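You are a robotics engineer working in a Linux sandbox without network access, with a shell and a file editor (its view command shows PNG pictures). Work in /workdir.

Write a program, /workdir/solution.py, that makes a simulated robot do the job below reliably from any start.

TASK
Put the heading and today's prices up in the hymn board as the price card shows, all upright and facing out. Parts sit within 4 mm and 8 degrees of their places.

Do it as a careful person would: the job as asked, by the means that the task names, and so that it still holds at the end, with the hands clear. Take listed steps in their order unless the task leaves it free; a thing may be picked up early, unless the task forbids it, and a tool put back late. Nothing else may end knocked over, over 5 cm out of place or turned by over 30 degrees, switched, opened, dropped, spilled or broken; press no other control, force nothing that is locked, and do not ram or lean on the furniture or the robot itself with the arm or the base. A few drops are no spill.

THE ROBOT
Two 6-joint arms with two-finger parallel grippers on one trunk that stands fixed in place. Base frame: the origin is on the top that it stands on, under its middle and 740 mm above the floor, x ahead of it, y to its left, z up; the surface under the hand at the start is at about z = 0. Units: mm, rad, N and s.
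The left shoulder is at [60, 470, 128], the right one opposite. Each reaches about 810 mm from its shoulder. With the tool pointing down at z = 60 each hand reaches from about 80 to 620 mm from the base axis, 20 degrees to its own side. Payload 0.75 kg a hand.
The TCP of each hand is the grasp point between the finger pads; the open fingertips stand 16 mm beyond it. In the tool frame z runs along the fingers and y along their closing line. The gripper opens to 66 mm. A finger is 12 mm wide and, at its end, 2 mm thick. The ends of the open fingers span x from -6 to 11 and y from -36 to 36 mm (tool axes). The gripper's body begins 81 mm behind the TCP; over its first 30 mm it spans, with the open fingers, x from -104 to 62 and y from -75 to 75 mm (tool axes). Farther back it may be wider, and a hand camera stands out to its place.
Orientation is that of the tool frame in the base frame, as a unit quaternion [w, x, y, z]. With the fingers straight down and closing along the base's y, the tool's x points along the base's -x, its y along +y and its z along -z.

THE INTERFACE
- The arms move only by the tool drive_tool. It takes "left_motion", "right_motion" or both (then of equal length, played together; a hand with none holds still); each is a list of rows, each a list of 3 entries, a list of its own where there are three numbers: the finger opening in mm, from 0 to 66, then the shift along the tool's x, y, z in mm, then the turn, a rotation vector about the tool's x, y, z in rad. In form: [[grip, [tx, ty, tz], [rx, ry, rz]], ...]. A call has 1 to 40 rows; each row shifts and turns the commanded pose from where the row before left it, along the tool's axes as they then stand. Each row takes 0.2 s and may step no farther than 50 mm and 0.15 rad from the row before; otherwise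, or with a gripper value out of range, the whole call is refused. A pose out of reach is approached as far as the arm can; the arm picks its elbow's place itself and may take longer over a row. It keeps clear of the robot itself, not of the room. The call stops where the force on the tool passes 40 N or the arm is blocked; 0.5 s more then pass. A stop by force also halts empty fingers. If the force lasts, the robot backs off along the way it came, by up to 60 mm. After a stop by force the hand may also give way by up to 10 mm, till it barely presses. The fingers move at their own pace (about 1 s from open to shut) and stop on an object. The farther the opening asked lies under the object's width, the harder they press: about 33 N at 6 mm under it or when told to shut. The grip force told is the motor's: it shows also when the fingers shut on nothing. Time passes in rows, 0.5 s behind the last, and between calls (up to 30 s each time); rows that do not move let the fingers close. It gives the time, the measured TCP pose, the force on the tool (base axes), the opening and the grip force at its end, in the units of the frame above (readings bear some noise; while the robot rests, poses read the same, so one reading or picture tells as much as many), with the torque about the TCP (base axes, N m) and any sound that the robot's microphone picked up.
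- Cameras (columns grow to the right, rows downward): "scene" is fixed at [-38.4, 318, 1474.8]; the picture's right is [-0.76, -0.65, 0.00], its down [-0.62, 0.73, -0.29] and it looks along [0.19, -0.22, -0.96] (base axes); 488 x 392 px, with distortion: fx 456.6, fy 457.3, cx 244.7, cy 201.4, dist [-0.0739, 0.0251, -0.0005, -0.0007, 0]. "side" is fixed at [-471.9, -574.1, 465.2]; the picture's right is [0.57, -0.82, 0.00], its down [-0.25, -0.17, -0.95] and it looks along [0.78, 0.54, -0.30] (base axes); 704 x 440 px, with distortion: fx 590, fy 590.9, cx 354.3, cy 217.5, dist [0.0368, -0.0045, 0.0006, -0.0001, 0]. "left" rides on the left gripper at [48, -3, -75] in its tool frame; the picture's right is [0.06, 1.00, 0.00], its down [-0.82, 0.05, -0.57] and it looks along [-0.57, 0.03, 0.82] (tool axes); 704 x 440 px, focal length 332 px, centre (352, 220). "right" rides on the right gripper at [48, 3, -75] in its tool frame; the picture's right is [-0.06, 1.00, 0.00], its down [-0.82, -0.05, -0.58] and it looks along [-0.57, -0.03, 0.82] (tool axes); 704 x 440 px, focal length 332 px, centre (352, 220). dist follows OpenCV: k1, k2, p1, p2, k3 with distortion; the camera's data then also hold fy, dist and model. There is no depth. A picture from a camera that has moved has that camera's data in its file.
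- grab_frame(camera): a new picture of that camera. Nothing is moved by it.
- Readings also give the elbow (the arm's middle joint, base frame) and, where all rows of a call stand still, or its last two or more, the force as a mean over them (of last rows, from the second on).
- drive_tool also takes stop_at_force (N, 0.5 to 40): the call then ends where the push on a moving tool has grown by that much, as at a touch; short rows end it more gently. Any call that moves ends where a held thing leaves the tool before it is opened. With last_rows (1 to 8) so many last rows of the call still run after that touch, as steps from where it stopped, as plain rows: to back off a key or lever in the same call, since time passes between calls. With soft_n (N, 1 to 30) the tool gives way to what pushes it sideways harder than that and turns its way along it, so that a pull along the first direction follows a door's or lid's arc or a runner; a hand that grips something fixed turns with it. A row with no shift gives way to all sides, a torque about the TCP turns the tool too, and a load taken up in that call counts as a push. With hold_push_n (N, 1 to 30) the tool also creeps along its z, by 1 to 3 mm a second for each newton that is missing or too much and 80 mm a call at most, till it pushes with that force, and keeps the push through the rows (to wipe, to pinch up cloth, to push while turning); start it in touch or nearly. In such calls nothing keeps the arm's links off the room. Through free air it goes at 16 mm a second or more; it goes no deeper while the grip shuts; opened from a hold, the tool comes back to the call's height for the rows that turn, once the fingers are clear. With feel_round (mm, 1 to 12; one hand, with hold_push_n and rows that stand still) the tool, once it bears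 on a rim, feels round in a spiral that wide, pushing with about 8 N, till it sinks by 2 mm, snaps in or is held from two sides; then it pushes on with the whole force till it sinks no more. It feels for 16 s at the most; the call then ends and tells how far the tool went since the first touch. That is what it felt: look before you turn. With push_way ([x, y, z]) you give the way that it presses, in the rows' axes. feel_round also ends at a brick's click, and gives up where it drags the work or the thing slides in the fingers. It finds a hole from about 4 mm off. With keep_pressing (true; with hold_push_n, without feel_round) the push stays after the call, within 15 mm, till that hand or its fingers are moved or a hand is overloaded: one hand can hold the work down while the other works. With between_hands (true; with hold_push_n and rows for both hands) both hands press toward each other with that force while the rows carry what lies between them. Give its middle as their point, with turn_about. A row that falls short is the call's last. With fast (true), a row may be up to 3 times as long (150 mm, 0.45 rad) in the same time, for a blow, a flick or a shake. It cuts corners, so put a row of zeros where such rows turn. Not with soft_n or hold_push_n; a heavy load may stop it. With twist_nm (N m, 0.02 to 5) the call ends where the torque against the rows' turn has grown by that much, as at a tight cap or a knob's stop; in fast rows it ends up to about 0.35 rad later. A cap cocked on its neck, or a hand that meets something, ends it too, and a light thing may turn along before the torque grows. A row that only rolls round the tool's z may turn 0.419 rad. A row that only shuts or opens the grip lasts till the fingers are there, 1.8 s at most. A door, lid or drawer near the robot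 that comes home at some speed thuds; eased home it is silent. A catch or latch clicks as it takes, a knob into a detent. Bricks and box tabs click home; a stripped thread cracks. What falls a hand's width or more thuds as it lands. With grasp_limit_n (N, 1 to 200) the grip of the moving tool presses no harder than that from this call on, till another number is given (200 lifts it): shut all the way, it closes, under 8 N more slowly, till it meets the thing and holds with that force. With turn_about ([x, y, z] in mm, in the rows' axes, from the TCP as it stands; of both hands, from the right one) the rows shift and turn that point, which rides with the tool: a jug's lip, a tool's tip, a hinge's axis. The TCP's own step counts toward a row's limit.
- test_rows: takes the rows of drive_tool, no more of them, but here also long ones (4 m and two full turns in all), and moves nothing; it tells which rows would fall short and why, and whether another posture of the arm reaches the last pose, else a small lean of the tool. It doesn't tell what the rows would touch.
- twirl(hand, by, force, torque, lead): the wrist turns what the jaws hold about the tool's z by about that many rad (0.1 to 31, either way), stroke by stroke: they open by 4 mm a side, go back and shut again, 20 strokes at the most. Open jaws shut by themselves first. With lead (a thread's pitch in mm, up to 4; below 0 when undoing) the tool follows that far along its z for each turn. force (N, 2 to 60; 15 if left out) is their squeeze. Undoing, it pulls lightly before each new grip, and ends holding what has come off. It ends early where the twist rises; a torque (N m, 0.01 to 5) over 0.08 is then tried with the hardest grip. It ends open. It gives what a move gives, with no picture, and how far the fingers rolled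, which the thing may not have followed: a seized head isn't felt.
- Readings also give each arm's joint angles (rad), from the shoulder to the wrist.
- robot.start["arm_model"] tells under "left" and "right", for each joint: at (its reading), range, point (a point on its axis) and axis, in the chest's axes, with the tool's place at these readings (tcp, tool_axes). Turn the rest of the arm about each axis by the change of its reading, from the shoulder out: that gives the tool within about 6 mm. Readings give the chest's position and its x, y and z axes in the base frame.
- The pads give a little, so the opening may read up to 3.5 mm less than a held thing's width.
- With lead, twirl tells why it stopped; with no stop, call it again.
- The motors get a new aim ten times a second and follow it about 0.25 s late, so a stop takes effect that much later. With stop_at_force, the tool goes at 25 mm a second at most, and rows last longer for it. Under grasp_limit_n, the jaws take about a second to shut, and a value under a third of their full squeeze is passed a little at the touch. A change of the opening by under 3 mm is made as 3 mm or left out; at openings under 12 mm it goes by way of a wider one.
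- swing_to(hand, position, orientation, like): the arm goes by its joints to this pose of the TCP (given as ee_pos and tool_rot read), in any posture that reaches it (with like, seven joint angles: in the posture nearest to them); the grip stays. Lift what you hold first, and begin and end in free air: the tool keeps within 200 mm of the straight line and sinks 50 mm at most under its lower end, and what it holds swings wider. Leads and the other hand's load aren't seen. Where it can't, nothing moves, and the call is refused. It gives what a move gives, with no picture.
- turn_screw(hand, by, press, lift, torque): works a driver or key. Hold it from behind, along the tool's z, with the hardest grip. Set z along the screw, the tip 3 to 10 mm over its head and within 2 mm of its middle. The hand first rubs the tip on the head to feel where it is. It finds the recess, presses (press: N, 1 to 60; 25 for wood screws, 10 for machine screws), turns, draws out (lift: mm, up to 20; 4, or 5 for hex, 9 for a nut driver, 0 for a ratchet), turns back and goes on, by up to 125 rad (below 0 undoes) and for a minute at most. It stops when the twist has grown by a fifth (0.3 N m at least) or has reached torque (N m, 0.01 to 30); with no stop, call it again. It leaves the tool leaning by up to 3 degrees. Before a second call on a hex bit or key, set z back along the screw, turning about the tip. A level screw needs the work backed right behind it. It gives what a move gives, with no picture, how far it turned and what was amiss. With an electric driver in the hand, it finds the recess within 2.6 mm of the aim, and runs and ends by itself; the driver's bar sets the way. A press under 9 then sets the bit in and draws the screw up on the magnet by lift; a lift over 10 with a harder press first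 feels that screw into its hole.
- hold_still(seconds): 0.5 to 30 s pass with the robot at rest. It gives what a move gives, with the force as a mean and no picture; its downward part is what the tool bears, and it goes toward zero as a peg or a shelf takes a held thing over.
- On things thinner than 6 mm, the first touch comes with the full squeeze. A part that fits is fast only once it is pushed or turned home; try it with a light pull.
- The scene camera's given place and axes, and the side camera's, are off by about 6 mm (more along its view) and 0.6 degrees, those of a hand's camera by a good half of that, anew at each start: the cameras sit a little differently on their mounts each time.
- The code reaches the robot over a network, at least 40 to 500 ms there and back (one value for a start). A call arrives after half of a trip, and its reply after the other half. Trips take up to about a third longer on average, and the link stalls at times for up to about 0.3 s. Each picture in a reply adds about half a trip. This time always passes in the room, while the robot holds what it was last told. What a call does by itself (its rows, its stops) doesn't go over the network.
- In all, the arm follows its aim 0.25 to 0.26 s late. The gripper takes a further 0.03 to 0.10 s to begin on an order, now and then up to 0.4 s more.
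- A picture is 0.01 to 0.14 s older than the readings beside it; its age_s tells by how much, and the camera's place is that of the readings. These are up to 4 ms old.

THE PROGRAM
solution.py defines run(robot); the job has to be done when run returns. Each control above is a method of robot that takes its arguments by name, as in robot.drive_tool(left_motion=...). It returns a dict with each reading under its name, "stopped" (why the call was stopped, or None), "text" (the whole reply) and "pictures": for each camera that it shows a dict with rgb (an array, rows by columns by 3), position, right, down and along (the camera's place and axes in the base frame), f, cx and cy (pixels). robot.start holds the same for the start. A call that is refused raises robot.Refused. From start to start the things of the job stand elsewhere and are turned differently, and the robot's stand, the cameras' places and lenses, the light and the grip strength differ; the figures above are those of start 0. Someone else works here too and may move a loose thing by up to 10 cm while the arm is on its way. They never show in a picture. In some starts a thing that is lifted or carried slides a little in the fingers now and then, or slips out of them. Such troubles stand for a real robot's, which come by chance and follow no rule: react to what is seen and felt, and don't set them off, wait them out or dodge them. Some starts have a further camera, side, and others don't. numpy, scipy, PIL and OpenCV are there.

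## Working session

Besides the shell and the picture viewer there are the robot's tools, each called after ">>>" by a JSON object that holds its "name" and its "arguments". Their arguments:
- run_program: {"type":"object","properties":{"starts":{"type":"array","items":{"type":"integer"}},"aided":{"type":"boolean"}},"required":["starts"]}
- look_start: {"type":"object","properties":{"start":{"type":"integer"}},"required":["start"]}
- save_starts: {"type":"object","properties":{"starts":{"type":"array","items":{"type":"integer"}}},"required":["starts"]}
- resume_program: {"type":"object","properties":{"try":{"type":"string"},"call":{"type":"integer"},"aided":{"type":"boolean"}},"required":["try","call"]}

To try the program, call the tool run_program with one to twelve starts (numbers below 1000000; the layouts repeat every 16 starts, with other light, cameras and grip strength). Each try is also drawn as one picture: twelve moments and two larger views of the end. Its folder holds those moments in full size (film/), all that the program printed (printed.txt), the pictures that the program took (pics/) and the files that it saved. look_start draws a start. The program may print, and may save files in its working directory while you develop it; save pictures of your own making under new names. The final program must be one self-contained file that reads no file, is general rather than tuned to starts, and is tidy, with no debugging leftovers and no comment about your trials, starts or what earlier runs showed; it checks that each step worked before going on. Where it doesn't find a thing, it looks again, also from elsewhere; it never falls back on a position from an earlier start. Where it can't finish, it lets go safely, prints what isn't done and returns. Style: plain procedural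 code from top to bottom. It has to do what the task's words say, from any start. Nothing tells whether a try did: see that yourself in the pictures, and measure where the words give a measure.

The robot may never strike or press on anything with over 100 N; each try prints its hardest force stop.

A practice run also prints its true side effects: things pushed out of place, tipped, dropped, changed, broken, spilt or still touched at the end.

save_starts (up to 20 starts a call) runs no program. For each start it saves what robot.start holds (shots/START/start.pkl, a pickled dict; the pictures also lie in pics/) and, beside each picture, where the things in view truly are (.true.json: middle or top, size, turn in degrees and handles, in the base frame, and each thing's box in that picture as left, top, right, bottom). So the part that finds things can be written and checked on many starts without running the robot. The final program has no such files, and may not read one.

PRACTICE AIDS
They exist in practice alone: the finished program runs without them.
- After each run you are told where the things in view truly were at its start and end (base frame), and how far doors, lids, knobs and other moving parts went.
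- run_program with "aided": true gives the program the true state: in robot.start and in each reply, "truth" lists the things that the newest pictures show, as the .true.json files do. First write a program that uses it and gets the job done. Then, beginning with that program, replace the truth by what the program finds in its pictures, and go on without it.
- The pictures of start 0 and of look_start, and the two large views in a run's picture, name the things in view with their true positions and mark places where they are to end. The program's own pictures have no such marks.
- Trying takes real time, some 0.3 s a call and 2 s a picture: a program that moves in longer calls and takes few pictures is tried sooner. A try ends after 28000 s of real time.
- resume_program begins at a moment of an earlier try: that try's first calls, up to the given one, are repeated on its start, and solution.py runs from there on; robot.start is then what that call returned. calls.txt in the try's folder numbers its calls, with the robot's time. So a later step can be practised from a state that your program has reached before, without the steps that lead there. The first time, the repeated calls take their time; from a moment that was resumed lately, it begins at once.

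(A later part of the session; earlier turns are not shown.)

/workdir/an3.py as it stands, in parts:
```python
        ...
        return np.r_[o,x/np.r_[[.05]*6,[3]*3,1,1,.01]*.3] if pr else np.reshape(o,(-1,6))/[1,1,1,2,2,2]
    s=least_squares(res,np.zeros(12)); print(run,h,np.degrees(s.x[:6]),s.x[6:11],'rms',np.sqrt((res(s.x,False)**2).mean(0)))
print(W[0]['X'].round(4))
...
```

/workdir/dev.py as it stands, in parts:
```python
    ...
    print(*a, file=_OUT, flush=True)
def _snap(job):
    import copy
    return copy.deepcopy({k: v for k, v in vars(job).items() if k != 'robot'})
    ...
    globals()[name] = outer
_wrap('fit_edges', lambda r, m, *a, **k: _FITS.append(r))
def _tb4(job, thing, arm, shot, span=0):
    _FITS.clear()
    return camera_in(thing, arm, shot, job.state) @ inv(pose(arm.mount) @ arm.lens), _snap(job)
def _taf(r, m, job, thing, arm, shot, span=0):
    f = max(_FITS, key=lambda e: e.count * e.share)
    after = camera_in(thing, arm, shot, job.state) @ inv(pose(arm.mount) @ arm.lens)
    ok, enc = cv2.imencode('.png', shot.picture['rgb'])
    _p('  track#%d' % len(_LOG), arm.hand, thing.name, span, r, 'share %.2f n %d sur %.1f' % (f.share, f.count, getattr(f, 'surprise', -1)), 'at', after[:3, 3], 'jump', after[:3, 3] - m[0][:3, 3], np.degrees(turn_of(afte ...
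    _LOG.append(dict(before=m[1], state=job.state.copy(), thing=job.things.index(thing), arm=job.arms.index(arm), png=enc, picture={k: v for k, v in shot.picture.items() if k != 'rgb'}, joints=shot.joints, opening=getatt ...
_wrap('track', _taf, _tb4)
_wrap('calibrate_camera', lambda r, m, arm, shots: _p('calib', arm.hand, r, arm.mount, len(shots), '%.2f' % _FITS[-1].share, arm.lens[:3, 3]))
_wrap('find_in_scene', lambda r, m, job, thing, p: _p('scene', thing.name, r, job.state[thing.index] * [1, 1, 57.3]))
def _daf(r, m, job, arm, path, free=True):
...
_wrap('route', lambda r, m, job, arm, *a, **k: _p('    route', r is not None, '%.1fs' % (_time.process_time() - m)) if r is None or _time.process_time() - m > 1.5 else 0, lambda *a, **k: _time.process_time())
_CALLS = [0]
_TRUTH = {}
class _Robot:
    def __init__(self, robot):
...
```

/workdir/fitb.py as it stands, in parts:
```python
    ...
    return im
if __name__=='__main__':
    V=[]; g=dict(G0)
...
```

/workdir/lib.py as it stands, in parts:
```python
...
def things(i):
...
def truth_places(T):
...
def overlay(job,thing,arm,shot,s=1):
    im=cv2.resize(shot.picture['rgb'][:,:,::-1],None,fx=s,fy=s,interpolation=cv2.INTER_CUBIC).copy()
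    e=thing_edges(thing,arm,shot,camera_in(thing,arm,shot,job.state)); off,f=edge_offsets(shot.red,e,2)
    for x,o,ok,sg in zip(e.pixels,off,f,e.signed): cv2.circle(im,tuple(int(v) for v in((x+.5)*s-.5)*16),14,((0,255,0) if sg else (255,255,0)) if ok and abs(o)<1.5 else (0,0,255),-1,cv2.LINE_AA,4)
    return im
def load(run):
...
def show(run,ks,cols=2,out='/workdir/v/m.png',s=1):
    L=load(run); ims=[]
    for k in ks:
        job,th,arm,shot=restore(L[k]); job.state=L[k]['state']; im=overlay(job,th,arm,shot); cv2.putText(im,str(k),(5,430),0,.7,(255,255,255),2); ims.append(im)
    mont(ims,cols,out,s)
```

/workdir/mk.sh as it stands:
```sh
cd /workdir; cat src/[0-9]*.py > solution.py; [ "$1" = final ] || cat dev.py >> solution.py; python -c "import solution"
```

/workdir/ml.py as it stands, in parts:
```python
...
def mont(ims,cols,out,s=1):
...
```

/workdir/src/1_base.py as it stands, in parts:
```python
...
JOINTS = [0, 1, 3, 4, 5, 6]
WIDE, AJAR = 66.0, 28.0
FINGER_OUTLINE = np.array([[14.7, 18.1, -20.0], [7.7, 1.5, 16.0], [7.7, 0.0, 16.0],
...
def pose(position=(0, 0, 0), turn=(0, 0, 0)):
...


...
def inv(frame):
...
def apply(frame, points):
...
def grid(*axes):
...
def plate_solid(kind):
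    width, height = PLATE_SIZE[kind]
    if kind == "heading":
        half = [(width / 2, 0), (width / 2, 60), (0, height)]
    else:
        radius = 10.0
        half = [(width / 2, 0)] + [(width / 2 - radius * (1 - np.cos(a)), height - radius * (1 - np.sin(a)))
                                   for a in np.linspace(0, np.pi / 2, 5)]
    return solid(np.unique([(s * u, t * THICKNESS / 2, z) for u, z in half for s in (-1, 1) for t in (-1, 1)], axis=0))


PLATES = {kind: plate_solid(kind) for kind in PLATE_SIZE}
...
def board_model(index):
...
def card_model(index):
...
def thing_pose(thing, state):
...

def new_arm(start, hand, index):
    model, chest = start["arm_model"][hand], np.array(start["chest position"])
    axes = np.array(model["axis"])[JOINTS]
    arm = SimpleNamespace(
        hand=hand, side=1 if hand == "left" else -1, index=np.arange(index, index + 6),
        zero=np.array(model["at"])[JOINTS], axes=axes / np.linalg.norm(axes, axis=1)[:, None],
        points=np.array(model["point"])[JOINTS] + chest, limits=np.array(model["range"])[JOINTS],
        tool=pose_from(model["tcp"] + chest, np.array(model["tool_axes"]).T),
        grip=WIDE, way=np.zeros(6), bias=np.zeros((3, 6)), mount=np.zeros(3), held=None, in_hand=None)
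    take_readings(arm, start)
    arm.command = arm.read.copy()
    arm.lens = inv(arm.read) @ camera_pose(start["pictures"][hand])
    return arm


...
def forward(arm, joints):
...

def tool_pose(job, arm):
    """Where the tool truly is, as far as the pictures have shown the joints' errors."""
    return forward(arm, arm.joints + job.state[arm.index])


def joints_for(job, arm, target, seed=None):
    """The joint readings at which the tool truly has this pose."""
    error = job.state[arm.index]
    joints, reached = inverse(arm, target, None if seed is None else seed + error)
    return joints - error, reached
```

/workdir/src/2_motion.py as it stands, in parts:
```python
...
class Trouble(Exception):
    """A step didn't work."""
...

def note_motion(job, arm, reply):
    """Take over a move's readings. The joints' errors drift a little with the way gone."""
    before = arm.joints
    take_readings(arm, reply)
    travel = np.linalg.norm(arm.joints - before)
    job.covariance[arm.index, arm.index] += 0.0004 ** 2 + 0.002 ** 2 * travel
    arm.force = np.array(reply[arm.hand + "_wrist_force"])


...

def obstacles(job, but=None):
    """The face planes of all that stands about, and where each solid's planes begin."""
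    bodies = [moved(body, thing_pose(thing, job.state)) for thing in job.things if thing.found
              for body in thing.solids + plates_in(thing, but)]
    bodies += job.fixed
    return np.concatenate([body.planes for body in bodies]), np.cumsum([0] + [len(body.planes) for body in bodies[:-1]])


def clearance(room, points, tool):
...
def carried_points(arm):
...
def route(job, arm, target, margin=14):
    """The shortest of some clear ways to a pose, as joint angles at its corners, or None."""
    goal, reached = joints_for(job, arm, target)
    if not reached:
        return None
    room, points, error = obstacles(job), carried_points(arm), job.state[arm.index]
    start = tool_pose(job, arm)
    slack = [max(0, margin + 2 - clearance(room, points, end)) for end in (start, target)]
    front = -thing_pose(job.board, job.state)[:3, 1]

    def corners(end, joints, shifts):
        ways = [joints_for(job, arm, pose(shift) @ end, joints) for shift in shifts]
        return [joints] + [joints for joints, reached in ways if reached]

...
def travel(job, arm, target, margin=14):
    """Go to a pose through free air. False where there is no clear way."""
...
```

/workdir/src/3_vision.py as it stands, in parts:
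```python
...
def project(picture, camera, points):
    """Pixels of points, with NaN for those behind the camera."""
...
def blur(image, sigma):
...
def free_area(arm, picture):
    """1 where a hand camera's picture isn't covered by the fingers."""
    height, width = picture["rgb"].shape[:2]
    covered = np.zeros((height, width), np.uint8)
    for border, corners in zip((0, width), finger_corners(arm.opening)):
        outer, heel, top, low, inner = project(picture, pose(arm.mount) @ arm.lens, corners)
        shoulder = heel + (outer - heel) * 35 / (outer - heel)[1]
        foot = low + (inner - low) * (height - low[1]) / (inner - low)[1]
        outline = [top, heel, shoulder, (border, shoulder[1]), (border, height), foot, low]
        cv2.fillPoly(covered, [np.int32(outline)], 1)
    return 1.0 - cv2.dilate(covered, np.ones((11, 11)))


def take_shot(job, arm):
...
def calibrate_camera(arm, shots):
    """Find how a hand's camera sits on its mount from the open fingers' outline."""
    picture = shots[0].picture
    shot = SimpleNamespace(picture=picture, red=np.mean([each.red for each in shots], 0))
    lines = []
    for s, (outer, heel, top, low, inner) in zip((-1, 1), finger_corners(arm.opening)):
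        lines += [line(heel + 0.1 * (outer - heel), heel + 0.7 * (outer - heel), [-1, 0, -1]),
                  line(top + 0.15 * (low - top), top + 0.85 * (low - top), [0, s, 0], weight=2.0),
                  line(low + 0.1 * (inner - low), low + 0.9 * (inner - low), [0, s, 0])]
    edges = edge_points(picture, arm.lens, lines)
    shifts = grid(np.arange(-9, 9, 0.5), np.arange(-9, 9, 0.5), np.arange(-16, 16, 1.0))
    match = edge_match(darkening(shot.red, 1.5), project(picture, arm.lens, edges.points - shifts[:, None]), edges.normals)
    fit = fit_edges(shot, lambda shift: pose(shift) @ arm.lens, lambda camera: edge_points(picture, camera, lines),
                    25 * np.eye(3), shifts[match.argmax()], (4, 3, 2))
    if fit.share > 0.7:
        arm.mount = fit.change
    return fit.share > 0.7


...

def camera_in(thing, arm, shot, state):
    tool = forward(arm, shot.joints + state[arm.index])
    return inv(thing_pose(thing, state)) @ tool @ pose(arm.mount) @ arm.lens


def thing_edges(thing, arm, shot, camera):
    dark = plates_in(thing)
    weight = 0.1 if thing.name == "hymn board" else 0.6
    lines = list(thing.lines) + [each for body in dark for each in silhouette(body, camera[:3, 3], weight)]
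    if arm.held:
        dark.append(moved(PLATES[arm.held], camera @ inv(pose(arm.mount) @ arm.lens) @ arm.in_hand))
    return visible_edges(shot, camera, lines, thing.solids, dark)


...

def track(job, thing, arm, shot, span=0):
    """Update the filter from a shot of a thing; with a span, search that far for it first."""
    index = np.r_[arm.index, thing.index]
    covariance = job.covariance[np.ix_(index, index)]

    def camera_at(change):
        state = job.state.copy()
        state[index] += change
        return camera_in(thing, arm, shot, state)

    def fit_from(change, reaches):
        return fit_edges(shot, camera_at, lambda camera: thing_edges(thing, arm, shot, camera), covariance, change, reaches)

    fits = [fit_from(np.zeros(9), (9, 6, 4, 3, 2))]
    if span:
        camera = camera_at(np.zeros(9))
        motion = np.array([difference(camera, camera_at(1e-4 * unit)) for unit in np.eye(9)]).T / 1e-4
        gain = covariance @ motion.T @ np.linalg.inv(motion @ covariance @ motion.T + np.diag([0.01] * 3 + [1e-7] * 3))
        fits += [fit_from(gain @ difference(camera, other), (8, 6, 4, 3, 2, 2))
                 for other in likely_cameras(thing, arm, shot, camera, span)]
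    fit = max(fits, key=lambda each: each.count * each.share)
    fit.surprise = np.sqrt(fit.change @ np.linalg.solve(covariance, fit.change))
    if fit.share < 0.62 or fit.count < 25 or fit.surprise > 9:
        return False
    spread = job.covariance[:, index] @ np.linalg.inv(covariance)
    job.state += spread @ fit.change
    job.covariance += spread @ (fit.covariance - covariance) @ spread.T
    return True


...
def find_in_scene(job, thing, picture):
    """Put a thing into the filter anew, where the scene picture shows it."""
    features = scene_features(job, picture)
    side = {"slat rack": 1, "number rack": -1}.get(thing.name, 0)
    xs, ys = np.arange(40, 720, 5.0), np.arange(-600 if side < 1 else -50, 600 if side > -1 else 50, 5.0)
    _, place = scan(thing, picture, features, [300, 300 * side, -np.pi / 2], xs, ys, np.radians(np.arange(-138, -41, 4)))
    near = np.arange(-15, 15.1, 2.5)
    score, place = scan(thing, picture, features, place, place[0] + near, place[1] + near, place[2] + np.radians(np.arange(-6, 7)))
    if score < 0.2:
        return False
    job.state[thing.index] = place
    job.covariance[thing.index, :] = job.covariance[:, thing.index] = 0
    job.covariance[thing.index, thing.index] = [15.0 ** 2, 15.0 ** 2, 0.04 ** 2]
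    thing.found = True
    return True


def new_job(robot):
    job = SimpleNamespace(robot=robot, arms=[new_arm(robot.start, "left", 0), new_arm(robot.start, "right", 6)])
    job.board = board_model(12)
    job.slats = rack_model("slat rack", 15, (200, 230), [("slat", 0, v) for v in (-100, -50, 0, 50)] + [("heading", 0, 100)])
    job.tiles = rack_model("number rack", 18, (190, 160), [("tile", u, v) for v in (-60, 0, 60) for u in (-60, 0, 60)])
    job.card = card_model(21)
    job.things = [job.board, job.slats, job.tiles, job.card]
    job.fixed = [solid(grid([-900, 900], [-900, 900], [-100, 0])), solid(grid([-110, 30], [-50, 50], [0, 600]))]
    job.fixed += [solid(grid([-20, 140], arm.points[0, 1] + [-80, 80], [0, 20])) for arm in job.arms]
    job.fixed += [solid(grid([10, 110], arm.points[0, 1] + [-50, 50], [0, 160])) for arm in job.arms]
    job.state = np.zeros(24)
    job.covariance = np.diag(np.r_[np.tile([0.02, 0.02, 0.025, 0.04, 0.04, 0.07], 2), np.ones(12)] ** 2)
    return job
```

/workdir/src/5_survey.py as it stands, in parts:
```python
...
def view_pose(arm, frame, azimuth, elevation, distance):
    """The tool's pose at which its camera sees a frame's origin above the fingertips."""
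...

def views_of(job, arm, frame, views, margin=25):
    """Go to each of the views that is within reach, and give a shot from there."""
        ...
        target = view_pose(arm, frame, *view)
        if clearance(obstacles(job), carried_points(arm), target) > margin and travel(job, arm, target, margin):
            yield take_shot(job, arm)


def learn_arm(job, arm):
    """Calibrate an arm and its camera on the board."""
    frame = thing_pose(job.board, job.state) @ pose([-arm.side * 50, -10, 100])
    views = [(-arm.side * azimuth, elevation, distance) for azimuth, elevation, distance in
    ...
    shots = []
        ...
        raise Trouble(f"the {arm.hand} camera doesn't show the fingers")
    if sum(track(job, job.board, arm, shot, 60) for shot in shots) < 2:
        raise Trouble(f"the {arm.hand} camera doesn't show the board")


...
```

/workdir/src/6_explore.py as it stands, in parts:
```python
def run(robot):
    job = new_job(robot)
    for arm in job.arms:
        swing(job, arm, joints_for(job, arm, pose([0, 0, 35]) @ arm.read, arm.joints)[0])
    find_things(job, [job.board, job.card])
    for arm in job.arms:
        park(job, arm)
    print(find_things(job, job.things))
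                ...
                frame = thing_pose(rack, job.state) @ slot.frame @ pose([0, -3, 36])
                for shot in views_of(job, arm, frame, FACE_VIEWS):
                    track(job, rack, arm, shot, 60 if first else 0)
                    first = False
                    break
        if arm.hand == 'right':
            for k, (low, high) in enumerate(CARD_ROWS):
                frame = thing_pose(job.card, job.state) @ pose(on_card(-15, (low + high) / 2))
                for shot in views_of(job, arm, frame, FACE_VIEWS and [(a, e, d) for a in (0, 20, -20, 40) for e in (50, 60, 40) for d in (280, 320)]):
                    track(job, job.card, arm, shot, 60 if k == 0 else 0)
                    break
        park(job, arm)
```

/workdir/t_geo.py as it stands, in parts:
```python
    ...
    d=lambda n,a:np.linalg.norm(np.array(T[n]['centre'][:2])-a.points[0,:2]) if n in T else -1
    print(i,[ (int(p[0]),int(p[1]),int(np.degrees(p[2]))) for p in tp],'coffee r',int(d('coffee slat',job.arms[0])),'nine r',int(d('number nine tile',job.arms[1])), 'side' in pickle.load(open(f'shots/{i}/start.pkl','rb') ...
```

View /workdir/v/m.png

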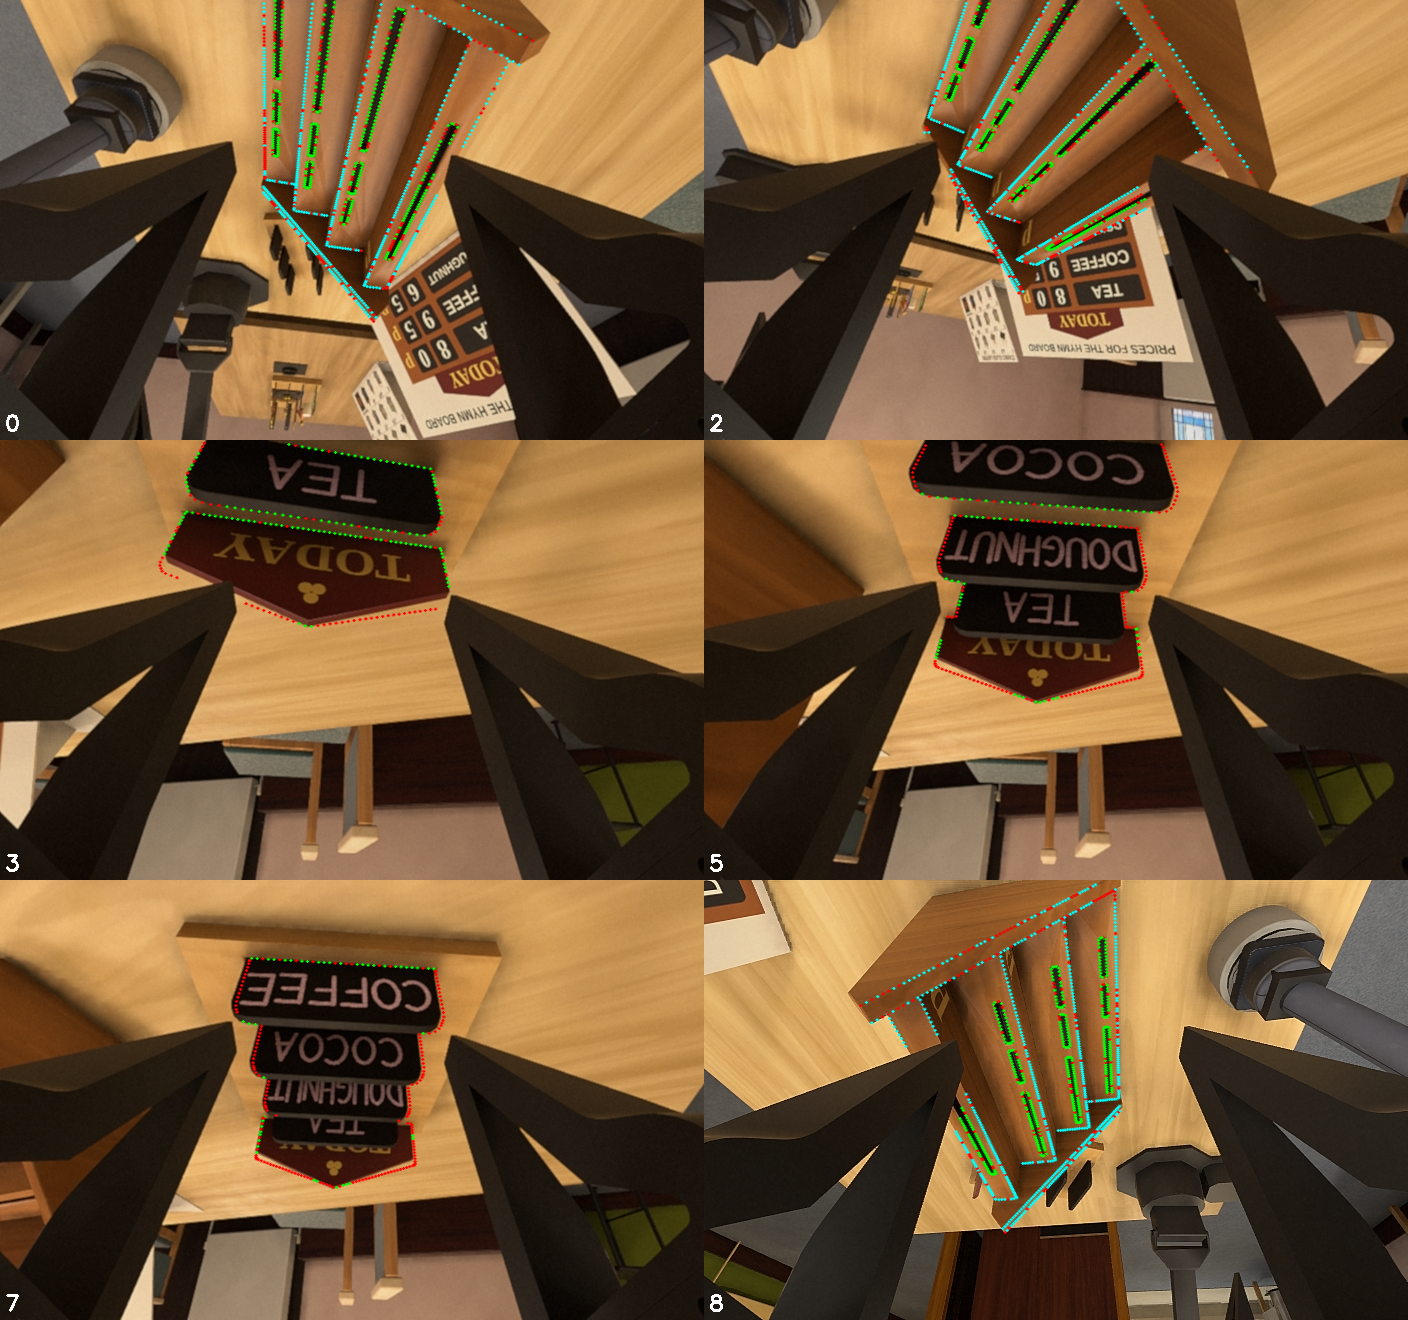

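```bash
cd /workdir; python - <<'E'
import re
def sub(p,pairs):
    s=open(p).read()
    for a,b in pairs:
        assert a in s,(p,a)
        s=s.replace(a,b)
    open(p,'w').write(s)
sub('src/1_base.py',[
('def new_arm(start, hand, index):','def new_arm(start, hand):'),
('''side=1 if hand == "left" else -1, index=np.arange(index, index + 6),''','''side=1 if hand == "left" else -1,'''),
('''mount=np.zeros(3), held=None, in_hand=None)''','''held=None, in_hand=None,
        state=np.zeros(21), covariance=np.diag(np.r_[JOINT_ERRORS, CAMERA_ERRORS, np.ones(12)] ** 2))'''),
('''def tool_pose(job, arm):''','def tool_pose(arm):'),
('arm.joints + job.state[arm.index])','arm.joints + arm.state[:6])'),
('def joints_for(job, arm, target','def joints_for(arm, target'),
('error = job.state[arm.index]','error = arm.state[:6]'),
('''WIDE, AJAR''','''JOINT_ERRORS = [0.001, 0.02, 0.025, 0.04, 0.04, 0.08]
CAMERA_ERRORS = [0.006, 0.006, 0.006]
WIDE, AJAR'''),
])
sub('src/2_motion.py',[
('def note_motion(job, arm, reply)','def note_motion(arm, reply)'),
('note_motion(job, arm, reply)','note_motion(arm, reply)'),
('job.covariance[arm.index, arm.index] += 0.0004 ** 2 + 0.002 ** 2 * travel','arm.covariance[range(6), range(6)] += 0.0006 ** 2 + 0.002 ** 2 * travel'),
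('joints_for(job, arm,','joints_for(arm,'),('tool_pose(job, arm)','tool_pose(arm)'),
('def obstacles(job, but=None)','def obstacles(job, arm, but=None)'),
('thing_pose(thing, job.state)','thing_pose(thing, arm.state)'),
('obstacles(job), carried_points(arm), job.state[arm.index]','obstacles(job, arm), carried_points(arm), arm.state[:6]'),
('thing_pose(job.board, job.state)','thing_pose(job.board, arm.state)'),
])
sub('src/3_vision.py',[
('project(picture, pose(arm.mount) @ arm.lens, corners)','project(picture, arm.eye, corners)'),
('''        arm.mount = fit.change
''','''        arm.eye = pose(fit.change) @ arm.lens
'''),
('''    tool = forward(arm, shot.joints + state[arm.index])
    return inv(thing_pose(thing, state)) @ tool @ pose(arm.mount) @ arm.lens
''','''    tool = forward(arm, shot.joints + state[:6])
    return inv(thing_pose(thing, state)) @ tool @ eye_pose(arm, state)
'''),
('''def camera_in(''','''def eye_pose(arm, state):
    """The camera on the tool. The fingers' outline leaves a small turn about the fingertips open."""
    return pose([0, 0, 12], state[6:9]) @ pose([0, 0, -12]) @ arm.eye


def camera_in('''),
('camera @ inv(pose(arm.mount) @ arm.lens) @ arm.in_hand','camera @ inv(arm.eye) @ arm.in_hand'),
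('def track(job, thing, arm, shot, span=0)','def track(thing, arm, shot, span=0)'),
('index = np.r_[arm.index, thing.index]','index = np.r_[:9, thing.index]'),
('covariance = job.covariance[np.ix_','covariance = arm.covariance[np.ix_'),
('state = job.state.copy()','state = arm.state.copy()'),
('np.zeros(9)','np.zeros(12)'),('np.eye(9)','np.eye(12)'),
('spread = job.covariance[:, index]','spread = arm.covariance[:, index]'),
('job.state += spread','arm.state += spread'),('job.covariance += spread','arm.covariance += spread'),
('''    job.state[thing.index] = place
    job.covariance[thing.index, :] = job.covariance[:, thing.index] = 0
    job.covariance[thing.index, thing.index] = [15.0 ** 2, 15.0 ** 2, 0.04 ** 2]
''','''    for arm in job.arms:
        arm.state[thing.index] = place
        arm.covariance[thing.index, :] = arm.covariance[:, thing.index] = 0
        arm.covariance[thing.index, thing.index] = [18.0 ** 2, 18.0 ** 2, 0.05 ** 2]
'''),
('new_arm(robot.start, "left", 0), new_arm(robot.start, "right", 6)','new_arm(robot.start, "left"), new_arm(robot.start, "right")'),
('board_model(12)','board_model(9)'),('"slat rack", 15','"slat rack", 12'),('"number rack", 18','"number rack", 15'),('card_model(21)','card_model(18)'),
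('''    job.state = np.zeros(24)
    job.covariance = np.diag(np.r_[np.tile([0.02, 0.02, 0.025, 0.04, 0.04, 0.07], 2), np.ones(12)] ** 2)
''',''),
])
sub('src/1_base.py',[('''    arm.lens = inv(arm.read)''','''    arm.lens = arm.eye = inv(arm.read)''')])
sub('src/5_survey.py',[('obstacles(job)','obstacles(job, arm)'),('job.state','arm.state'),('track(job, job.board','track(job.board')])
sub('src/6_explore.py',[('job.state','arm.state'),('track(job, ','track('),('joints_for(job, ','joints_for(')])
sub('dev.py',[('def _tb4(job, thing','def _tb4(thing'),('def _taf(r, m, job, thing','def _taf(r, m, thing'),('job.state) @ inv(pose(arm.mount) @ arm.lens)','arm.state) @ inv(eye_pose(arm, arm.state))'),
('_snap(job)\n','_snap(_JOB[0])\n'),('    ok, enc =','    job = _JOB[0]\n    ok, enc ='),('state=job.state.copy()','state=arm.state.copy()'),('arm.mount','arm.eye[:3, 3] - arm.lens[:3, 3]'),('job.state[thing.index]','job.arms[0].state[thing.index]'),
('_CALLS = [0]','_CALLS = [0]\n_JOB = []\n_wrap(\'new_job\', lambda r, m, *a: _JOB.append(r))'),
('job.things.index(thing)','[t.name for t in job.things].index(thing.name)'),('job.arms.index(arm)','int(arm.side < 0)')])
sub('lib.py',[('camera_in(thing,arm,shot,job.state)','camera_in(thing,arm,shot,arm.state)'),("job.state=L[k]['state']","arm.state=L[k]['state']")])
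E
cat > t_a.py <<'E'
from lib import *
import sys
_fit=fit_edges; FITS=[]
def fit2(*a):
    r=_fit(*a); FITS.append(r); return r
track.__globals__['fit_edges']=fit2
def replay(run,i,pr=True):
    L=load(run); S=pickle.load(open(f'shots/{i}/start.pkl','rb')); job=new_job(SimpleNamespace(start=S)); tp=truth_places(things(i)); old=L[0]['before']; out=[]
    for arm,o in zip(job.arms,L[-1]['before']['arms']):
        arm.lens=o.lens; arm.eye=pose(o.mount)@o.lens; arm.state[9:]=old['state'][12:]; arm.covariance[range(9,21),range(9,21)]=np.tile([18**2,18**2,.05**2],4)
    for l in L:
        arm=job.arms[l['arm']]; th=job.things[l['thing']]; p=dict(l['picture'],rgb=cv2.imdecode(l['png'],1))
        arm.covariance[range(6),range(6)]+=.0006**2+.002**2*np.linalg.norm(arm.joints-l['joints']); arm.joints=l['joints']
        shot=SimpleNamespace(picture=p,red=blur(p['rgb'][...,0],.7),free=free_area(arm,p),joints=l['joints'])
        b=camera_in(th,arm,shot,arm.state)@inv(eye_pose(arm,arm.state)); FITS.clear()
        ok=track(th,arm,shot,60 if arm.covariance[th.index[0],th.index[0]]>300 else 0); f=max(FITS,key=lambda e:e.count*e.share)
        a=camera_in(th,arm,shot,arm.state)@inv(eye_pose(arm,arm.state))
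        if pr: print(arm.hand,th.name,ok,'%.2f %d sur %.1f'%(f.share,f.count,f.surprise),a[:3,3]-b[:3,3],np.degrees(arm.state[:9]),(arm.state[th.index]-tp[l['thing']])*[1,1,57.3])
        out.append((th,arm,shot,camera_in(th,arm,shot,arm.state)))
    return out
if __name__=='__main__':
    for i in (0,5,7): replay(f'005_start{i}',i)
E
python t_a.py
```

```text
left hymn board True 0.89 811 sur 1.6 [12.25 -3.25  1.53] [-0.01  0.03 -0.21 -0.04 -0.78  5.63 -0.01 -0.   -0.03] [ 2.79 -1.07 -2.28]
left hymn board True 0.89 754 sur 2.4 [-2.22 -2.71 -0.68] [ 0.08  0.83 -0.71 -0.49 -1.2   8.17  0.04  0.02 -0.05] [13.56 -3.97  0.32]
left hymn board True 0.90 775 sur 1.4 [-0.11  0.48 -0.25] [ 0.02  0.55 -0.43 -0.46 -1.37  8.04  0.01  0.05 -0.04] [12.38 -3.38  0.17]
left slat rack True 0.62 126 sur 1.8 [19.42 -5.23  1.29] [ 0.03  0.33 -0.44 -0.43 -1.35  8.02  0.02  0.07 -0.04] [ 8.57  0.42 -0.64]
left slat rack False 0.59 101 sur 1.1 [0. 0. 0.] [ 0.03  0.33 -0.44 -0.43 -1.35  8.02  0.02  0.07 -0.04] [ 8.57  0.42 -0.64]
left slat rack False 0.58 138 sur 1.3 [0. 0. 0.] [ 0.03  0.33 -0.44 -0.43 -1.35  8.02  0.02  0.07 -0.04] [ 8.57  0.42 -0.64]
left slat rack False 0.57 156 sur 1.4 [0. 0. 0.] [ 0.03  0.33 -0.44 -0.43 -1.35  8.02  0.02  0.07 -0.04] [ 8.57  0.42 -0.64]
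left slat rack False 0.59 133 sur 1.5 [0. 0. 0.] [ 0.03  0.33 -0.44 -0.43 -1.35  8.02  0.02  0.07 -0.04] [ 8.57  0.42 -0.64]
right hymn board True 0.95 956 sur 1.1 [16.56  2.37  0.07] [-0.   -0.23 -0.   -1.34  1.69 -0.42  0.02  0.04 -0.  ] [ 2.65 -1.87 -0.13]
right hymn board True 0.94 968 sur 1.3 [ 0.18 -0.45 -0.79] [ 0.01 -0.45  0.29 -1.09  1.68 -0.88  0.14  0.04 -0.  ] [ 0.02 -1.85  0.42]
right hymn board True 0.94 853 sur 1.4 [-0.49  1.   -0.15] [-0.02  0.04 -0.21 -1.13  1.84 -0.57  0.23 -0.14 -0.  ] [ 1.75 -0.96  0.01]
left hymn board True 0.89 839 sur 1.5 [-8.06  7.08  3.79] [-0.01 -0.14 -0.28  2.06 -0.17  3.12  0.04 -0.06 -0.02] [ 2.5  -7.43  0.12]
left hymn board True 0.89 755 sur 1.6 [ 0.86 -0.86 -0.97] [ 0.05  0.14 -0.35  2.21 -0.01  2.63  0.   -0.05 -0.01] [ 1.49 -8.08 -0.44]
left hymn board True 0.86 756 sur 1.7 [ 0.81 -0.35 -0.5 ] [ 0.05 -0.45  0.17  2.41 -0.06  2.01  0.01  0.12 -0.01] [-2.91 -6.66 -1.14]
left slat rack False 0.58 98 sur 1.6 [0. 0. 0.] [ 0.05 -0.45  0.17  2.41 -0.06  2.01  0.01  0.12 -0.01] [12.  -2.5  0. ]
left slat rack False 0.52 91 sur 1.8 [0. 0. 0.] [ 0.05 -0.45  0.17  2.41 -0.06  2.01  0.01  0.12 -0.01] [12.  -2.5  0. ]
left slat rack False 0.53 101 sur 2.0 [0. 0. 0.] [ 0.05 -0.45  0.17  2.41 -0.06  2.01  0.01  0.12 -0.01] [12.  -2.5  0. ]
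left slat rack False 0.54 114 sur 2.1 [0. 0. 0.] [ 0.05 -0.45  0.17  2.41 -0.06  2.01  0.01  0.12 -0.01] [12.  -2.5  0. ]
left slat rack False 0.56 160 sur 1.8 [0. 0. 0.] [ 0.05 -0.45  0.17  2.41 -0.06  2.01  0.01  0.12 -0.01] [12.  -2.5  0. ]
left hymn board True 0.93 925 sur 1.2 [ 6.96 -2.06  0.24] [ 0.    0.02 -0.12 -1.53 -0.17 -3.76 -0.04  0.03  0.02] [ 8.85  3.59 -0.79]
left hymn board True 0.92 870 sur 1.7 [-1.97 -0.84 -1.44] [ 0.06  0.14  0.07 -1.49 -0.33 -2.59 -0.22  0.16  0.01] [12.22  3.33  0.46]
left hymn board True 0.93 882 sur 1.1 [-0.54  0.11  0.24] [ 0.01  0.09  0.07 -1.52 -0.36 -2.64 -0.2   0.16  0.01] [12.34  2.83  0.43]
left slat rack True 0.65 131 sur 1.3 [13.91 -7.25  0.82] [ 0.01 -0.03  0.03 -1.43 -0.42 -2.65 -0.19  0.2   0.01] [ 2.6   3.97 -0.19]
left slat rack True 0.71 147 sur 0.8 [-0.33 -0.03 -0.25] [ 0.01 -0.05  0.08 -1.37 -0.42 -2.63 -0.19  0.22  0.02] [ 2.41  3.57 -0.11]
left slat rack True 0.69 177 sur 0.7 [-0.3   0.01 -0.13] [ 0.03 -0.08  0.11 -1.33 -0.42 -2.63 -0.19  0.23  0.02] [ 2.24  3.27 -0.03]
left slat rack True 0.73 219 sur 1.0 [-0.22 -0.05 -0.08] [ 0.09 -0.13  0.14 -1.28 -0.46 -2.65 -0.21  0.24  0.01] [2.14 2.95 0.04]
left slat rack True 0.69 171 sur 0.3 [0.01 0.   0.09] [ 0.08 -0.13  0.13 -1.27 -0.45 -2.65 -0.21  0.24  0.01] [2.12 2.92 0.04]
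```

```bash
cd /workdir; cat > t_b.py <<'E'
from t_a import *
ims=[]
for i in (0,7):
    R=replay(f'005_start{i}',i,False)
    for k,s in ((3,4),(4,3),(7,0)):
        th,arm,shot,cam=R[k]; sl=th.slots[s]; sc=3.5
        us=np.arange(-95,95,1/sc); zs=np.arange(100,0,-1/sc); P=np.stack(np.broadcast_arrays(us[None],-3,zs[:,None]),-1)
        px=project(shot.picture,cam,apply(sl.frame,P)).astype(np.float32)
        im=cv2.remap(shot.picture['rgb'][:,:,::-1],px[...,0],px[...,1],cv2.INTER_CUBIC); im=(255*(im/255.)**.6).astype(np.uint8)
        for u in range(-90,91,10):
            for z in range(0,100,10): cv2.circle(im,(int((u+95)*sc),int((100-z)*sc)),1,(0,255,0),-1)
        for u,v,z in PLATES[sl.kind].points: cv2.circle(im,(int((u+95)*sc),int((100-z)*sc)),2,(255,0,0),-1)
        ims.append(im)
mont([ims[k] for k in (0,3,1,4,2,5)],2,'v/m.png')
E
python t_b.py; grep -h -A0 -o '"name": "[a-z ]*slat", "centre": [^]]*], "size": [^]]*]' shots/[0157]/pics/*scene*.true.json | sed 's/"centre.*"size//' | sort | uniq -c
```

```text
      3 "name": "cocoa slat", ": [120.0, 6.0, 64.0]
      4 "name": "coffee slat", ": [120.0, 6.0, 64.0]
      4 "name": "doughnut slat", ": [120.0, 6.0, 64.0]
      4 "name": "tea slat", ": [120.0, 6.0, 64.0]
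      3 --
```

View /workdir/v/m.png

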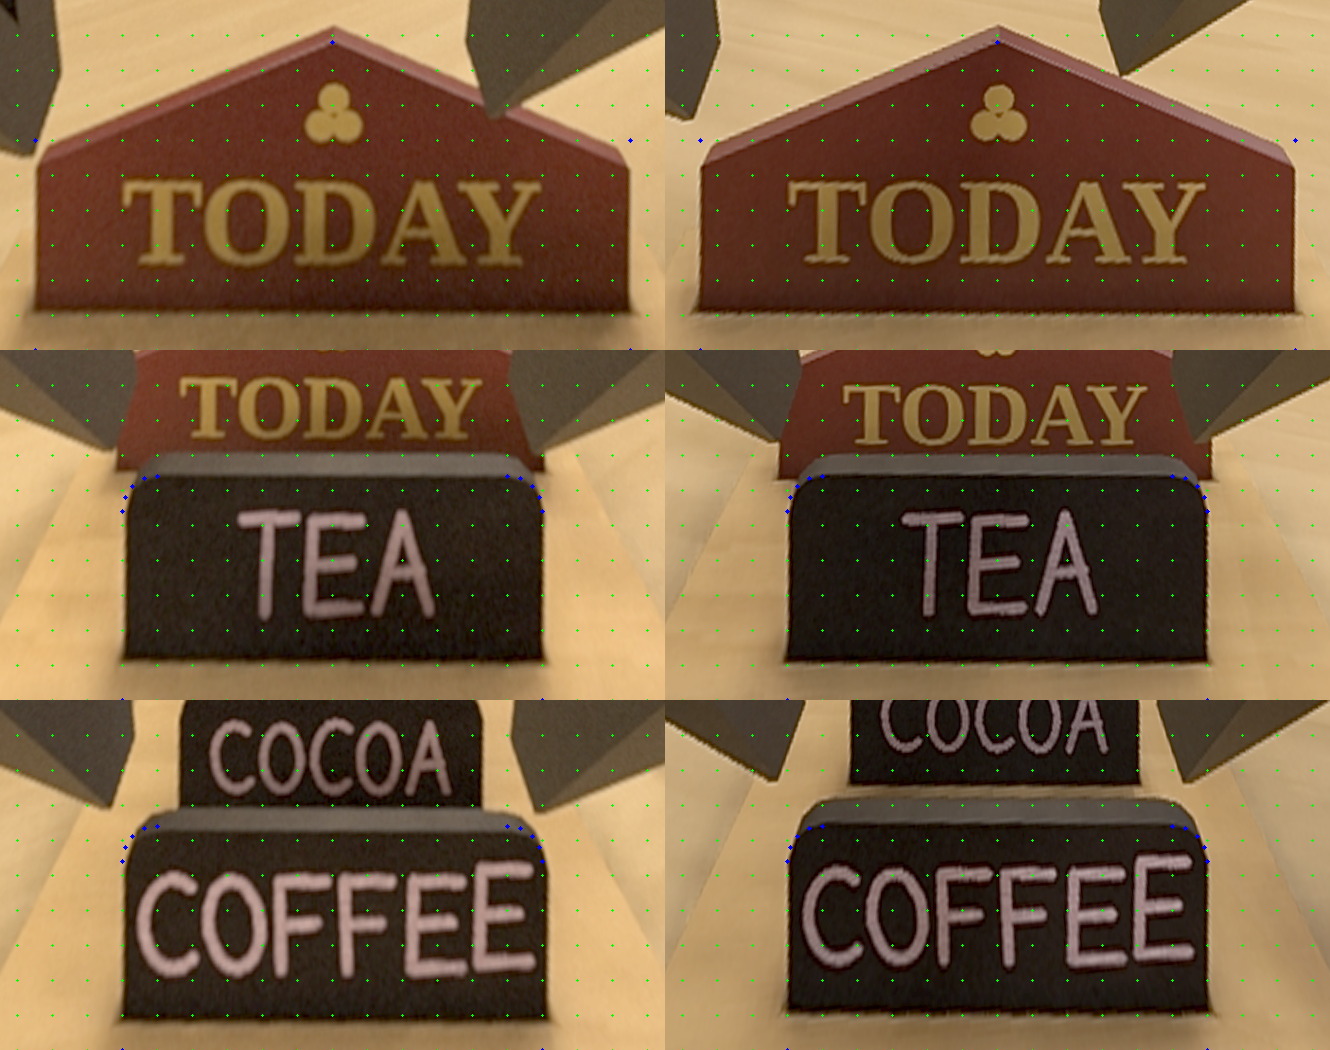

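```bash
cd /workdir; cat > ed.py <<'E'
def sub(p,pairs):
    s=open(p).read()
    for a,b in pairs:
        assert a in s,(p,a)
        s=s.replace(a,b)
    open(p,'w').write(s)
E
python - <<'E'
from ed import sub
sub('src/1_base.py',[('(width / 2, 60)','(width / 2, 52.8)'),('radius = 10.0','radius = 11.0')])
s=open('src/5_survey.py').read(); a=s.index('def views_of'); 
s=s[:a]+'''def look_from(job, arm, frame, views, margin=25):
    """A shot from the first of these views of a frame that the arm can go to, or None."""
    room, points = obstacles(job, arm), carried_points(arm)
    for view in views:
        target = view_pose(arm, frame, *view)
        if clearance(room, points, target) > margin and travel(job, arm, target, margin):
            return take_shot(job, arm)
    return None


def learn_arm(job, arm):
    """Calibrate an arm and its camera on the board."""
    frame = thing_pose(job.board, arm.state) @ pose([-arm.side * 70, -20, 90])
    shots = []
    for azimuth, elevations in ((90, (58, 50, 42)), (55, (55, 48, 40)), (75, (42, 35)), (105, (50, 42)), (35, (55, 45))):
        shot = look_from(job, arm, frame, grid([-arm.side * azimuth], elevations, [300, 270, 240, 330]), 30)
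        shots += [shot] if shot else []
        if len(shots) >= 3 and calibrate_camera(arm, shots):
            break
    else:
        raise Trouble(f"the {arm.hand} camera doesn't show the fingers")
    if sum(track(job.board, arm, shot, 60) for shot in shots) < 2:
        raise Trouble(f"the {arm.hand} camera doesn't show the board")


FACE_VIEWS = sorted(grid([0, -20, 20, -40, 40, -55, 55], [52, 60, 68, 75], [210, 260]).tolist(),
                    key=lambda view: view[2] / np.cos(np.radians(view[0])) / np.cos(np.radians(view[1])))
CARD_VIEWS = grid([0, 20, -20, 40, -40], [50, 60, 40, 68], [280, 320, 240])
'''
open('src/5_survey.py','w').write(s)
sub('src/6_explore.py',[('''                for shot in views_of(job, arm, frame, FACE_VIEWS):
                    track(rack, arm, shot, 60 if first else 0)
                    first = False
                    break
''','''                first &= not track(rack, arm, look_from(job, arm, frame, FACE_VIEWS), 60 if first else 0)
'''),('''                for shot in views_of(job, arm, frame, FACE_VIEWS and [(a, e, d) for a in (0, 20, -20, 40) for e in (50, 60, 40) for d in (280, 320)]):
                    track(job.card, arm, shot, 60 if k == 0 else 0)
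                    break
''','''                track(job.card, arm, look_from(job, arm, frame, CARD_VIEWS), 60 if k == 0 else 0)
''')])
E
python t_a.py | grep rack | cut -c1-70; sh mk.sh
```

```text
left slat rack True 0.79 161 sur 1.8 [19.27 -5.29  1.37] [ 0.03  0.32 
left slat rack True 0.74 129 sur 1.0 [-0.38  0.15 -0.04] [ 0.    0.34 
left slat rack True 0.71 168 sur 0.8 [-0.28  0.24  0.14] [ 0.02  0.34 
left slat rack True 0.69 185 sur 1.1 [ 0.01  0.3  -0.19] [ 0.03  0.24 
left slat rack True 0.70 154 sur 1.0 [-0.16  0.18  0.36] [ 0.04  0.28 
left slat rack True 0.77 128 sur 1.6 [-1.26 13.08 -0.85] [ 0.01 -0.38 
left slat rack True 0.71 123 sur 1.0 [-0.03  0.11  0.4 ] [-0.   -0.31 
left slat rack True 0.70 133 sur 0.9 [0.3  0.09 0.45] [-0.01 -0.24 -0.
left slat rack True 0.73 153 sur 0.9 [0.16 0.1  0.48] [-0.04 -0.2  -0.
left slat rack True 0.77 219 sur 0.9 [0.12 0.01 0.29] [-0.03 -0.18 -0.
left slat rack True 0.91 187 sur 1.5 [13.78 -7.3   0.86] [ 0.01 -0.03 
left slat rack True 0.91 191 sur 1.0 [-0.34  0.03 -0.37] [ 0.01 -0.08 
left slat rack True 0.88 230 sur 0.8 [-0.33  0.02 -0.18] [ 0.03 -0.14 
left slat rack True 0.88 265 sur 0.8 [-0.12 -0.06 -0.12] [ 0.08 -0.17 
left slat rack True 0.84 207 sur 0.3 [ 0.05 -0.01 -0.03] [ 0.06 -0.15 
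```

>>> {"name": "run_program", "arguments": {"starts": [5,7,10], "aided": true}}

```text
start 5: the program ran to its end; ended at 109 s after 42 calls; force stops 0; side effects: none; picture: runs/006_start5/film.png
truly, at the start (base frame, mm): hymn board middle [243.0, 95.0, 111.0], turned -99.0 degrees; heading board middle [407.0, 433.0, 50.0], turned -83.0 degrees; tea slat middle [357.0, 427.0, 38.0], turned -83.0 degrees; number eight tile middle [318.0, -141.0, 38.0], turned -64.0 degrees; number zero tile middle [291.0, -222.0, 38.0], turned -64.0 degrees; coffee slat middle [208.0, 407.0, 38.0], turned -83.0 degrees; number nine tile middle [264.0, -302.0, 38.0], turned -64.0 degrees; number five tile middle [345.0, -195.0, 38.0], turned -64.0 degrees; doughnut slat middle [308.0, 420.0, 38.0], turned -83.0 degrees; number six tile middle [265.0, -168.0, 38.0], turned -64.0 degrees; number five tile middle [211.0, -194.0, 38.0], turned -64.0 degrees; number three tile middle [237.0, -248.0, 38.0], turned -64.0 degrees; number rack middle [291.0, -222.0, 9.0], turned -64.0 degrees; number two tile middle [371.0, -249.0, 38.0], turned -64.0 degrees; number seven tile middle [318.0, -276.0, 38.0], turned -64.0 degrees; cocoa slat middle [258.0, 414.0, 38.0], turned -83.0 degrees
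truly, at the end (base frame, mm): hymn board middle [243.0, 95.0, 111.0], turned -99.0 degrees; heading board middle [407.0, 433.0, 50.0], turned -83.0 degrees; tea slat middle [357.0, 427.0, 38.0], turned -83.0 degrees; number eight tile middle [318.0, -141.0, 38.0], turned -64.0 degrees; number zero tile middle [291.0, -222.0, 38.0], turned -64.0 degrees; coffee slat middle [208.0, 407.0, 38.0], turned -83.0 degrees; number nine tile middle [264.0, -302.0, 38.0], turned -64.0 degrees; number five tile middle [345.0, -195.0, 38.0], turned -64.0 degrees; doughnut slat middle [308.0, 420.0, 38.0], turned -83.0 degrees; number six tile middle [265.0, -168.0, 38.0], turned -64.0 degrees; number five tile middle [211.0, -194.0, 38.0], turned -64.0 degrees; number three tile middle [237.0, -248.0, 38.0], turned -64.0 degrees; cocoa slat middle [258.0, 414.0, 38.0], turned -83.0 degrees; number rack middle [291.0, -222.0, 9.0], turned -64.0 degrees; number seven tile middle [318.0, -276.0, 38.0], turned -64.0 degrees; number two tile middle [371.0, -249.0, 38.0], turned -64.0 degrees
[]

start 7: the program ran to its end; ended at 117 s after 44 calls; force stops 0; side effects: none; picture: runs/006_start7/film.png
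truly, at the start (base frame, mm): hymn board middle [188.0, 108.0, 111.0], turned -83.0 degrees; heading board middle [407.0, 448.0, 50.0], turned -77.0 degrees; tea slat middle [358.0, 437.0, 38.0], turned -77.0 degrees; number eight tile middle [285.0, -169.0, 38.0], turned -113.0 degrees; number zero tile middle [206.0, -201.0, 38.0], turned -113.0 degrees; coffee slat middle [212.0, 404.0, 38.0], turned -77.0 degrees; number nine tile middle [127.0, -233.0, 38.0], turned -113.0 degrees; number five tile middle [261.0, -225.0, 38.0], turned -113.0 degrees; doughnut slat middle [309.0, 426.0, 38.0], turned -77.0 degrees; number six tile middle [229.0, -146.0, 38.0], turned -113.0 degrees; number five tile middle [174.0, -122.0, 38.0], turned -113.0 degrees; cocoa slat middle [261.0, 415.0, 38.0], turned -77.0 degrees; slat rack middle [309.0, 426.0, 9.0], turned -77.0 degrees; number two tile middle [238.0, -280.0, 38.0], turned -113.0 degrees; price card middle [523.0, -288.0, 133.0], turned -77.0 degrees; number seven tile middle [183.0, -256.0, 38.0], turned -113.0 degrees
truly, at the end (base frame, mm): hymn board middle [188.0, 108.0, 111.0], turned -83.0 degrees; heading board middle [407.0, 448.0, 50.0], turned -77.0 degrees; tea slat middle [358.0, 437.0, 38.0], turned -77.0 degrees; number eight tile middle [285.0, -169.0, 38.0], turned -113.0 degrees; number zero tile middle [206.0, -201.0, 38.0], turned -113.0 degrees; coffee slat middle [212.0, 404.0, 38.0], turned -77.0 degrees; number nine tile middle [127.0, -233.0, 38.0], turned -113.0 degrees; number five tile middle [261.0, -225.0, 38.0], turned -113.0 degrees; doughnut slat middle [309.0, 426.0, 38.0], turned -77.0 degrees; number six tile middle [229.0, -146.0, 38.0], turned -113.0 degrees;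 number five tile middle [174.0, -122.0, 38.0], turned -113.0 degrees; number three tile middle [151.0, -178.0, 38.0], turned -113.0 degrees; number seven tile middle [183.0, -256.0, 38.0], turned -113.0 degrees; number two tile middle [238.0, -280.0, 38.0], turned -113.0 degrees; number rack middle [206.0, -201.0, 9.0], turned -113.0 degrees; cocoa slat middle [261.0, 415.0, 38.0], turned -77.0 degrees
[]

start 10: the program ran to its end; ended at 109 s after 42 calls; force stops 0; side effects: none; picture: runs/006_start10/film.png
truly, at the start (base frame, mm): hymn board middle [283.0, -64.0, 111.0], turned -91.0 degrees; heading board middle [308.0, 254.0, 50.0], turned -89.0 degrees; tea slat middle [258.0, 252.0, 38.0], turned -89.0 degrees; number eight tile middle [325.0, -280.0, 38.0], turned -84.0 degrees; number zero tile middle [272.0, -346.0, 38.0], turned -84.0 degrees; coffee slat middle [108.0, 249.0, 38.0], turned -89.0 degrees; number nine tile middle [219.0, -413.0, 38.0], turned -84.0 degrees; number five tile middle [332.0, -340.0, 38.0], turned -84.0 degrees; doughnut slat middle [208.0, 251.0, 38.0], turned -89.0 degrees; number six tile middle [266.0, -287.0, 38.0], turned -84.0 degrees; number five tile middle [206.0, -293.0, 38.0], turned -84.0 degrees; number two tile middle [338.0, -400.0, 38.0], turned -84.0 degrees; number three tile middle [212.0, -353.0, 38.0], turned -84.0 degrees; number seven tile middle [279.0, -406.0, 38.0], turned -84.0 degrees; price card middle [510.0, -383.0, 133.0], turned -93.0 degrees; number rack middle [272.0, -346.0, 9.0], turned -84.0 degrees
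truly, at the end (base frame, mm): hymn board middle [283.0, -64.0, 111.0], turned -91.0 degrees; heading board middle [308.0, 254.0, 50.0], turned -89.0 degrees; tea slat middle [258.0, 252.0, 38.0], turned -89.0 degrees; number eight tile middle [325.0, -280.0, 38.0], turned -84.0 degrees; number zero tile middle [272.0, -346.0, 38.0], turned -84.0 degrees; coffee slat middle [108.0, 249.0, 38.0], turned -89.0 degrees; number nine tile middle [219.0, -413.0, 38.0], turned -84.0 degrees; number five tile middle [332.0, -340.0, 38.0], turned -84.0 degrees; doughnut slat middle [208.0, 251.0, 38.0], turned -89.0 degrees; number six tile middle [266.0, -287.0, 38.0], turned -84.0 degrees; number five tile middle [206.0, -293.0, 38.0], turned -84.0 degrees; cocoa slat middle [158.0, 250.0, 38.0], turned -89.0 degrees; number three tile middle [212.0, -353.0, 38.0], turned -84.0 degrees; slat rack middle [208.0, 251.0, 9.0], turned -89.0 degrees; number rack middle [272.0, -346.0, 9.0], turned -84.0 degrees; number seven tile middle [279.0, -406.0, 38.0], turned -84.0 degrees
[]
```

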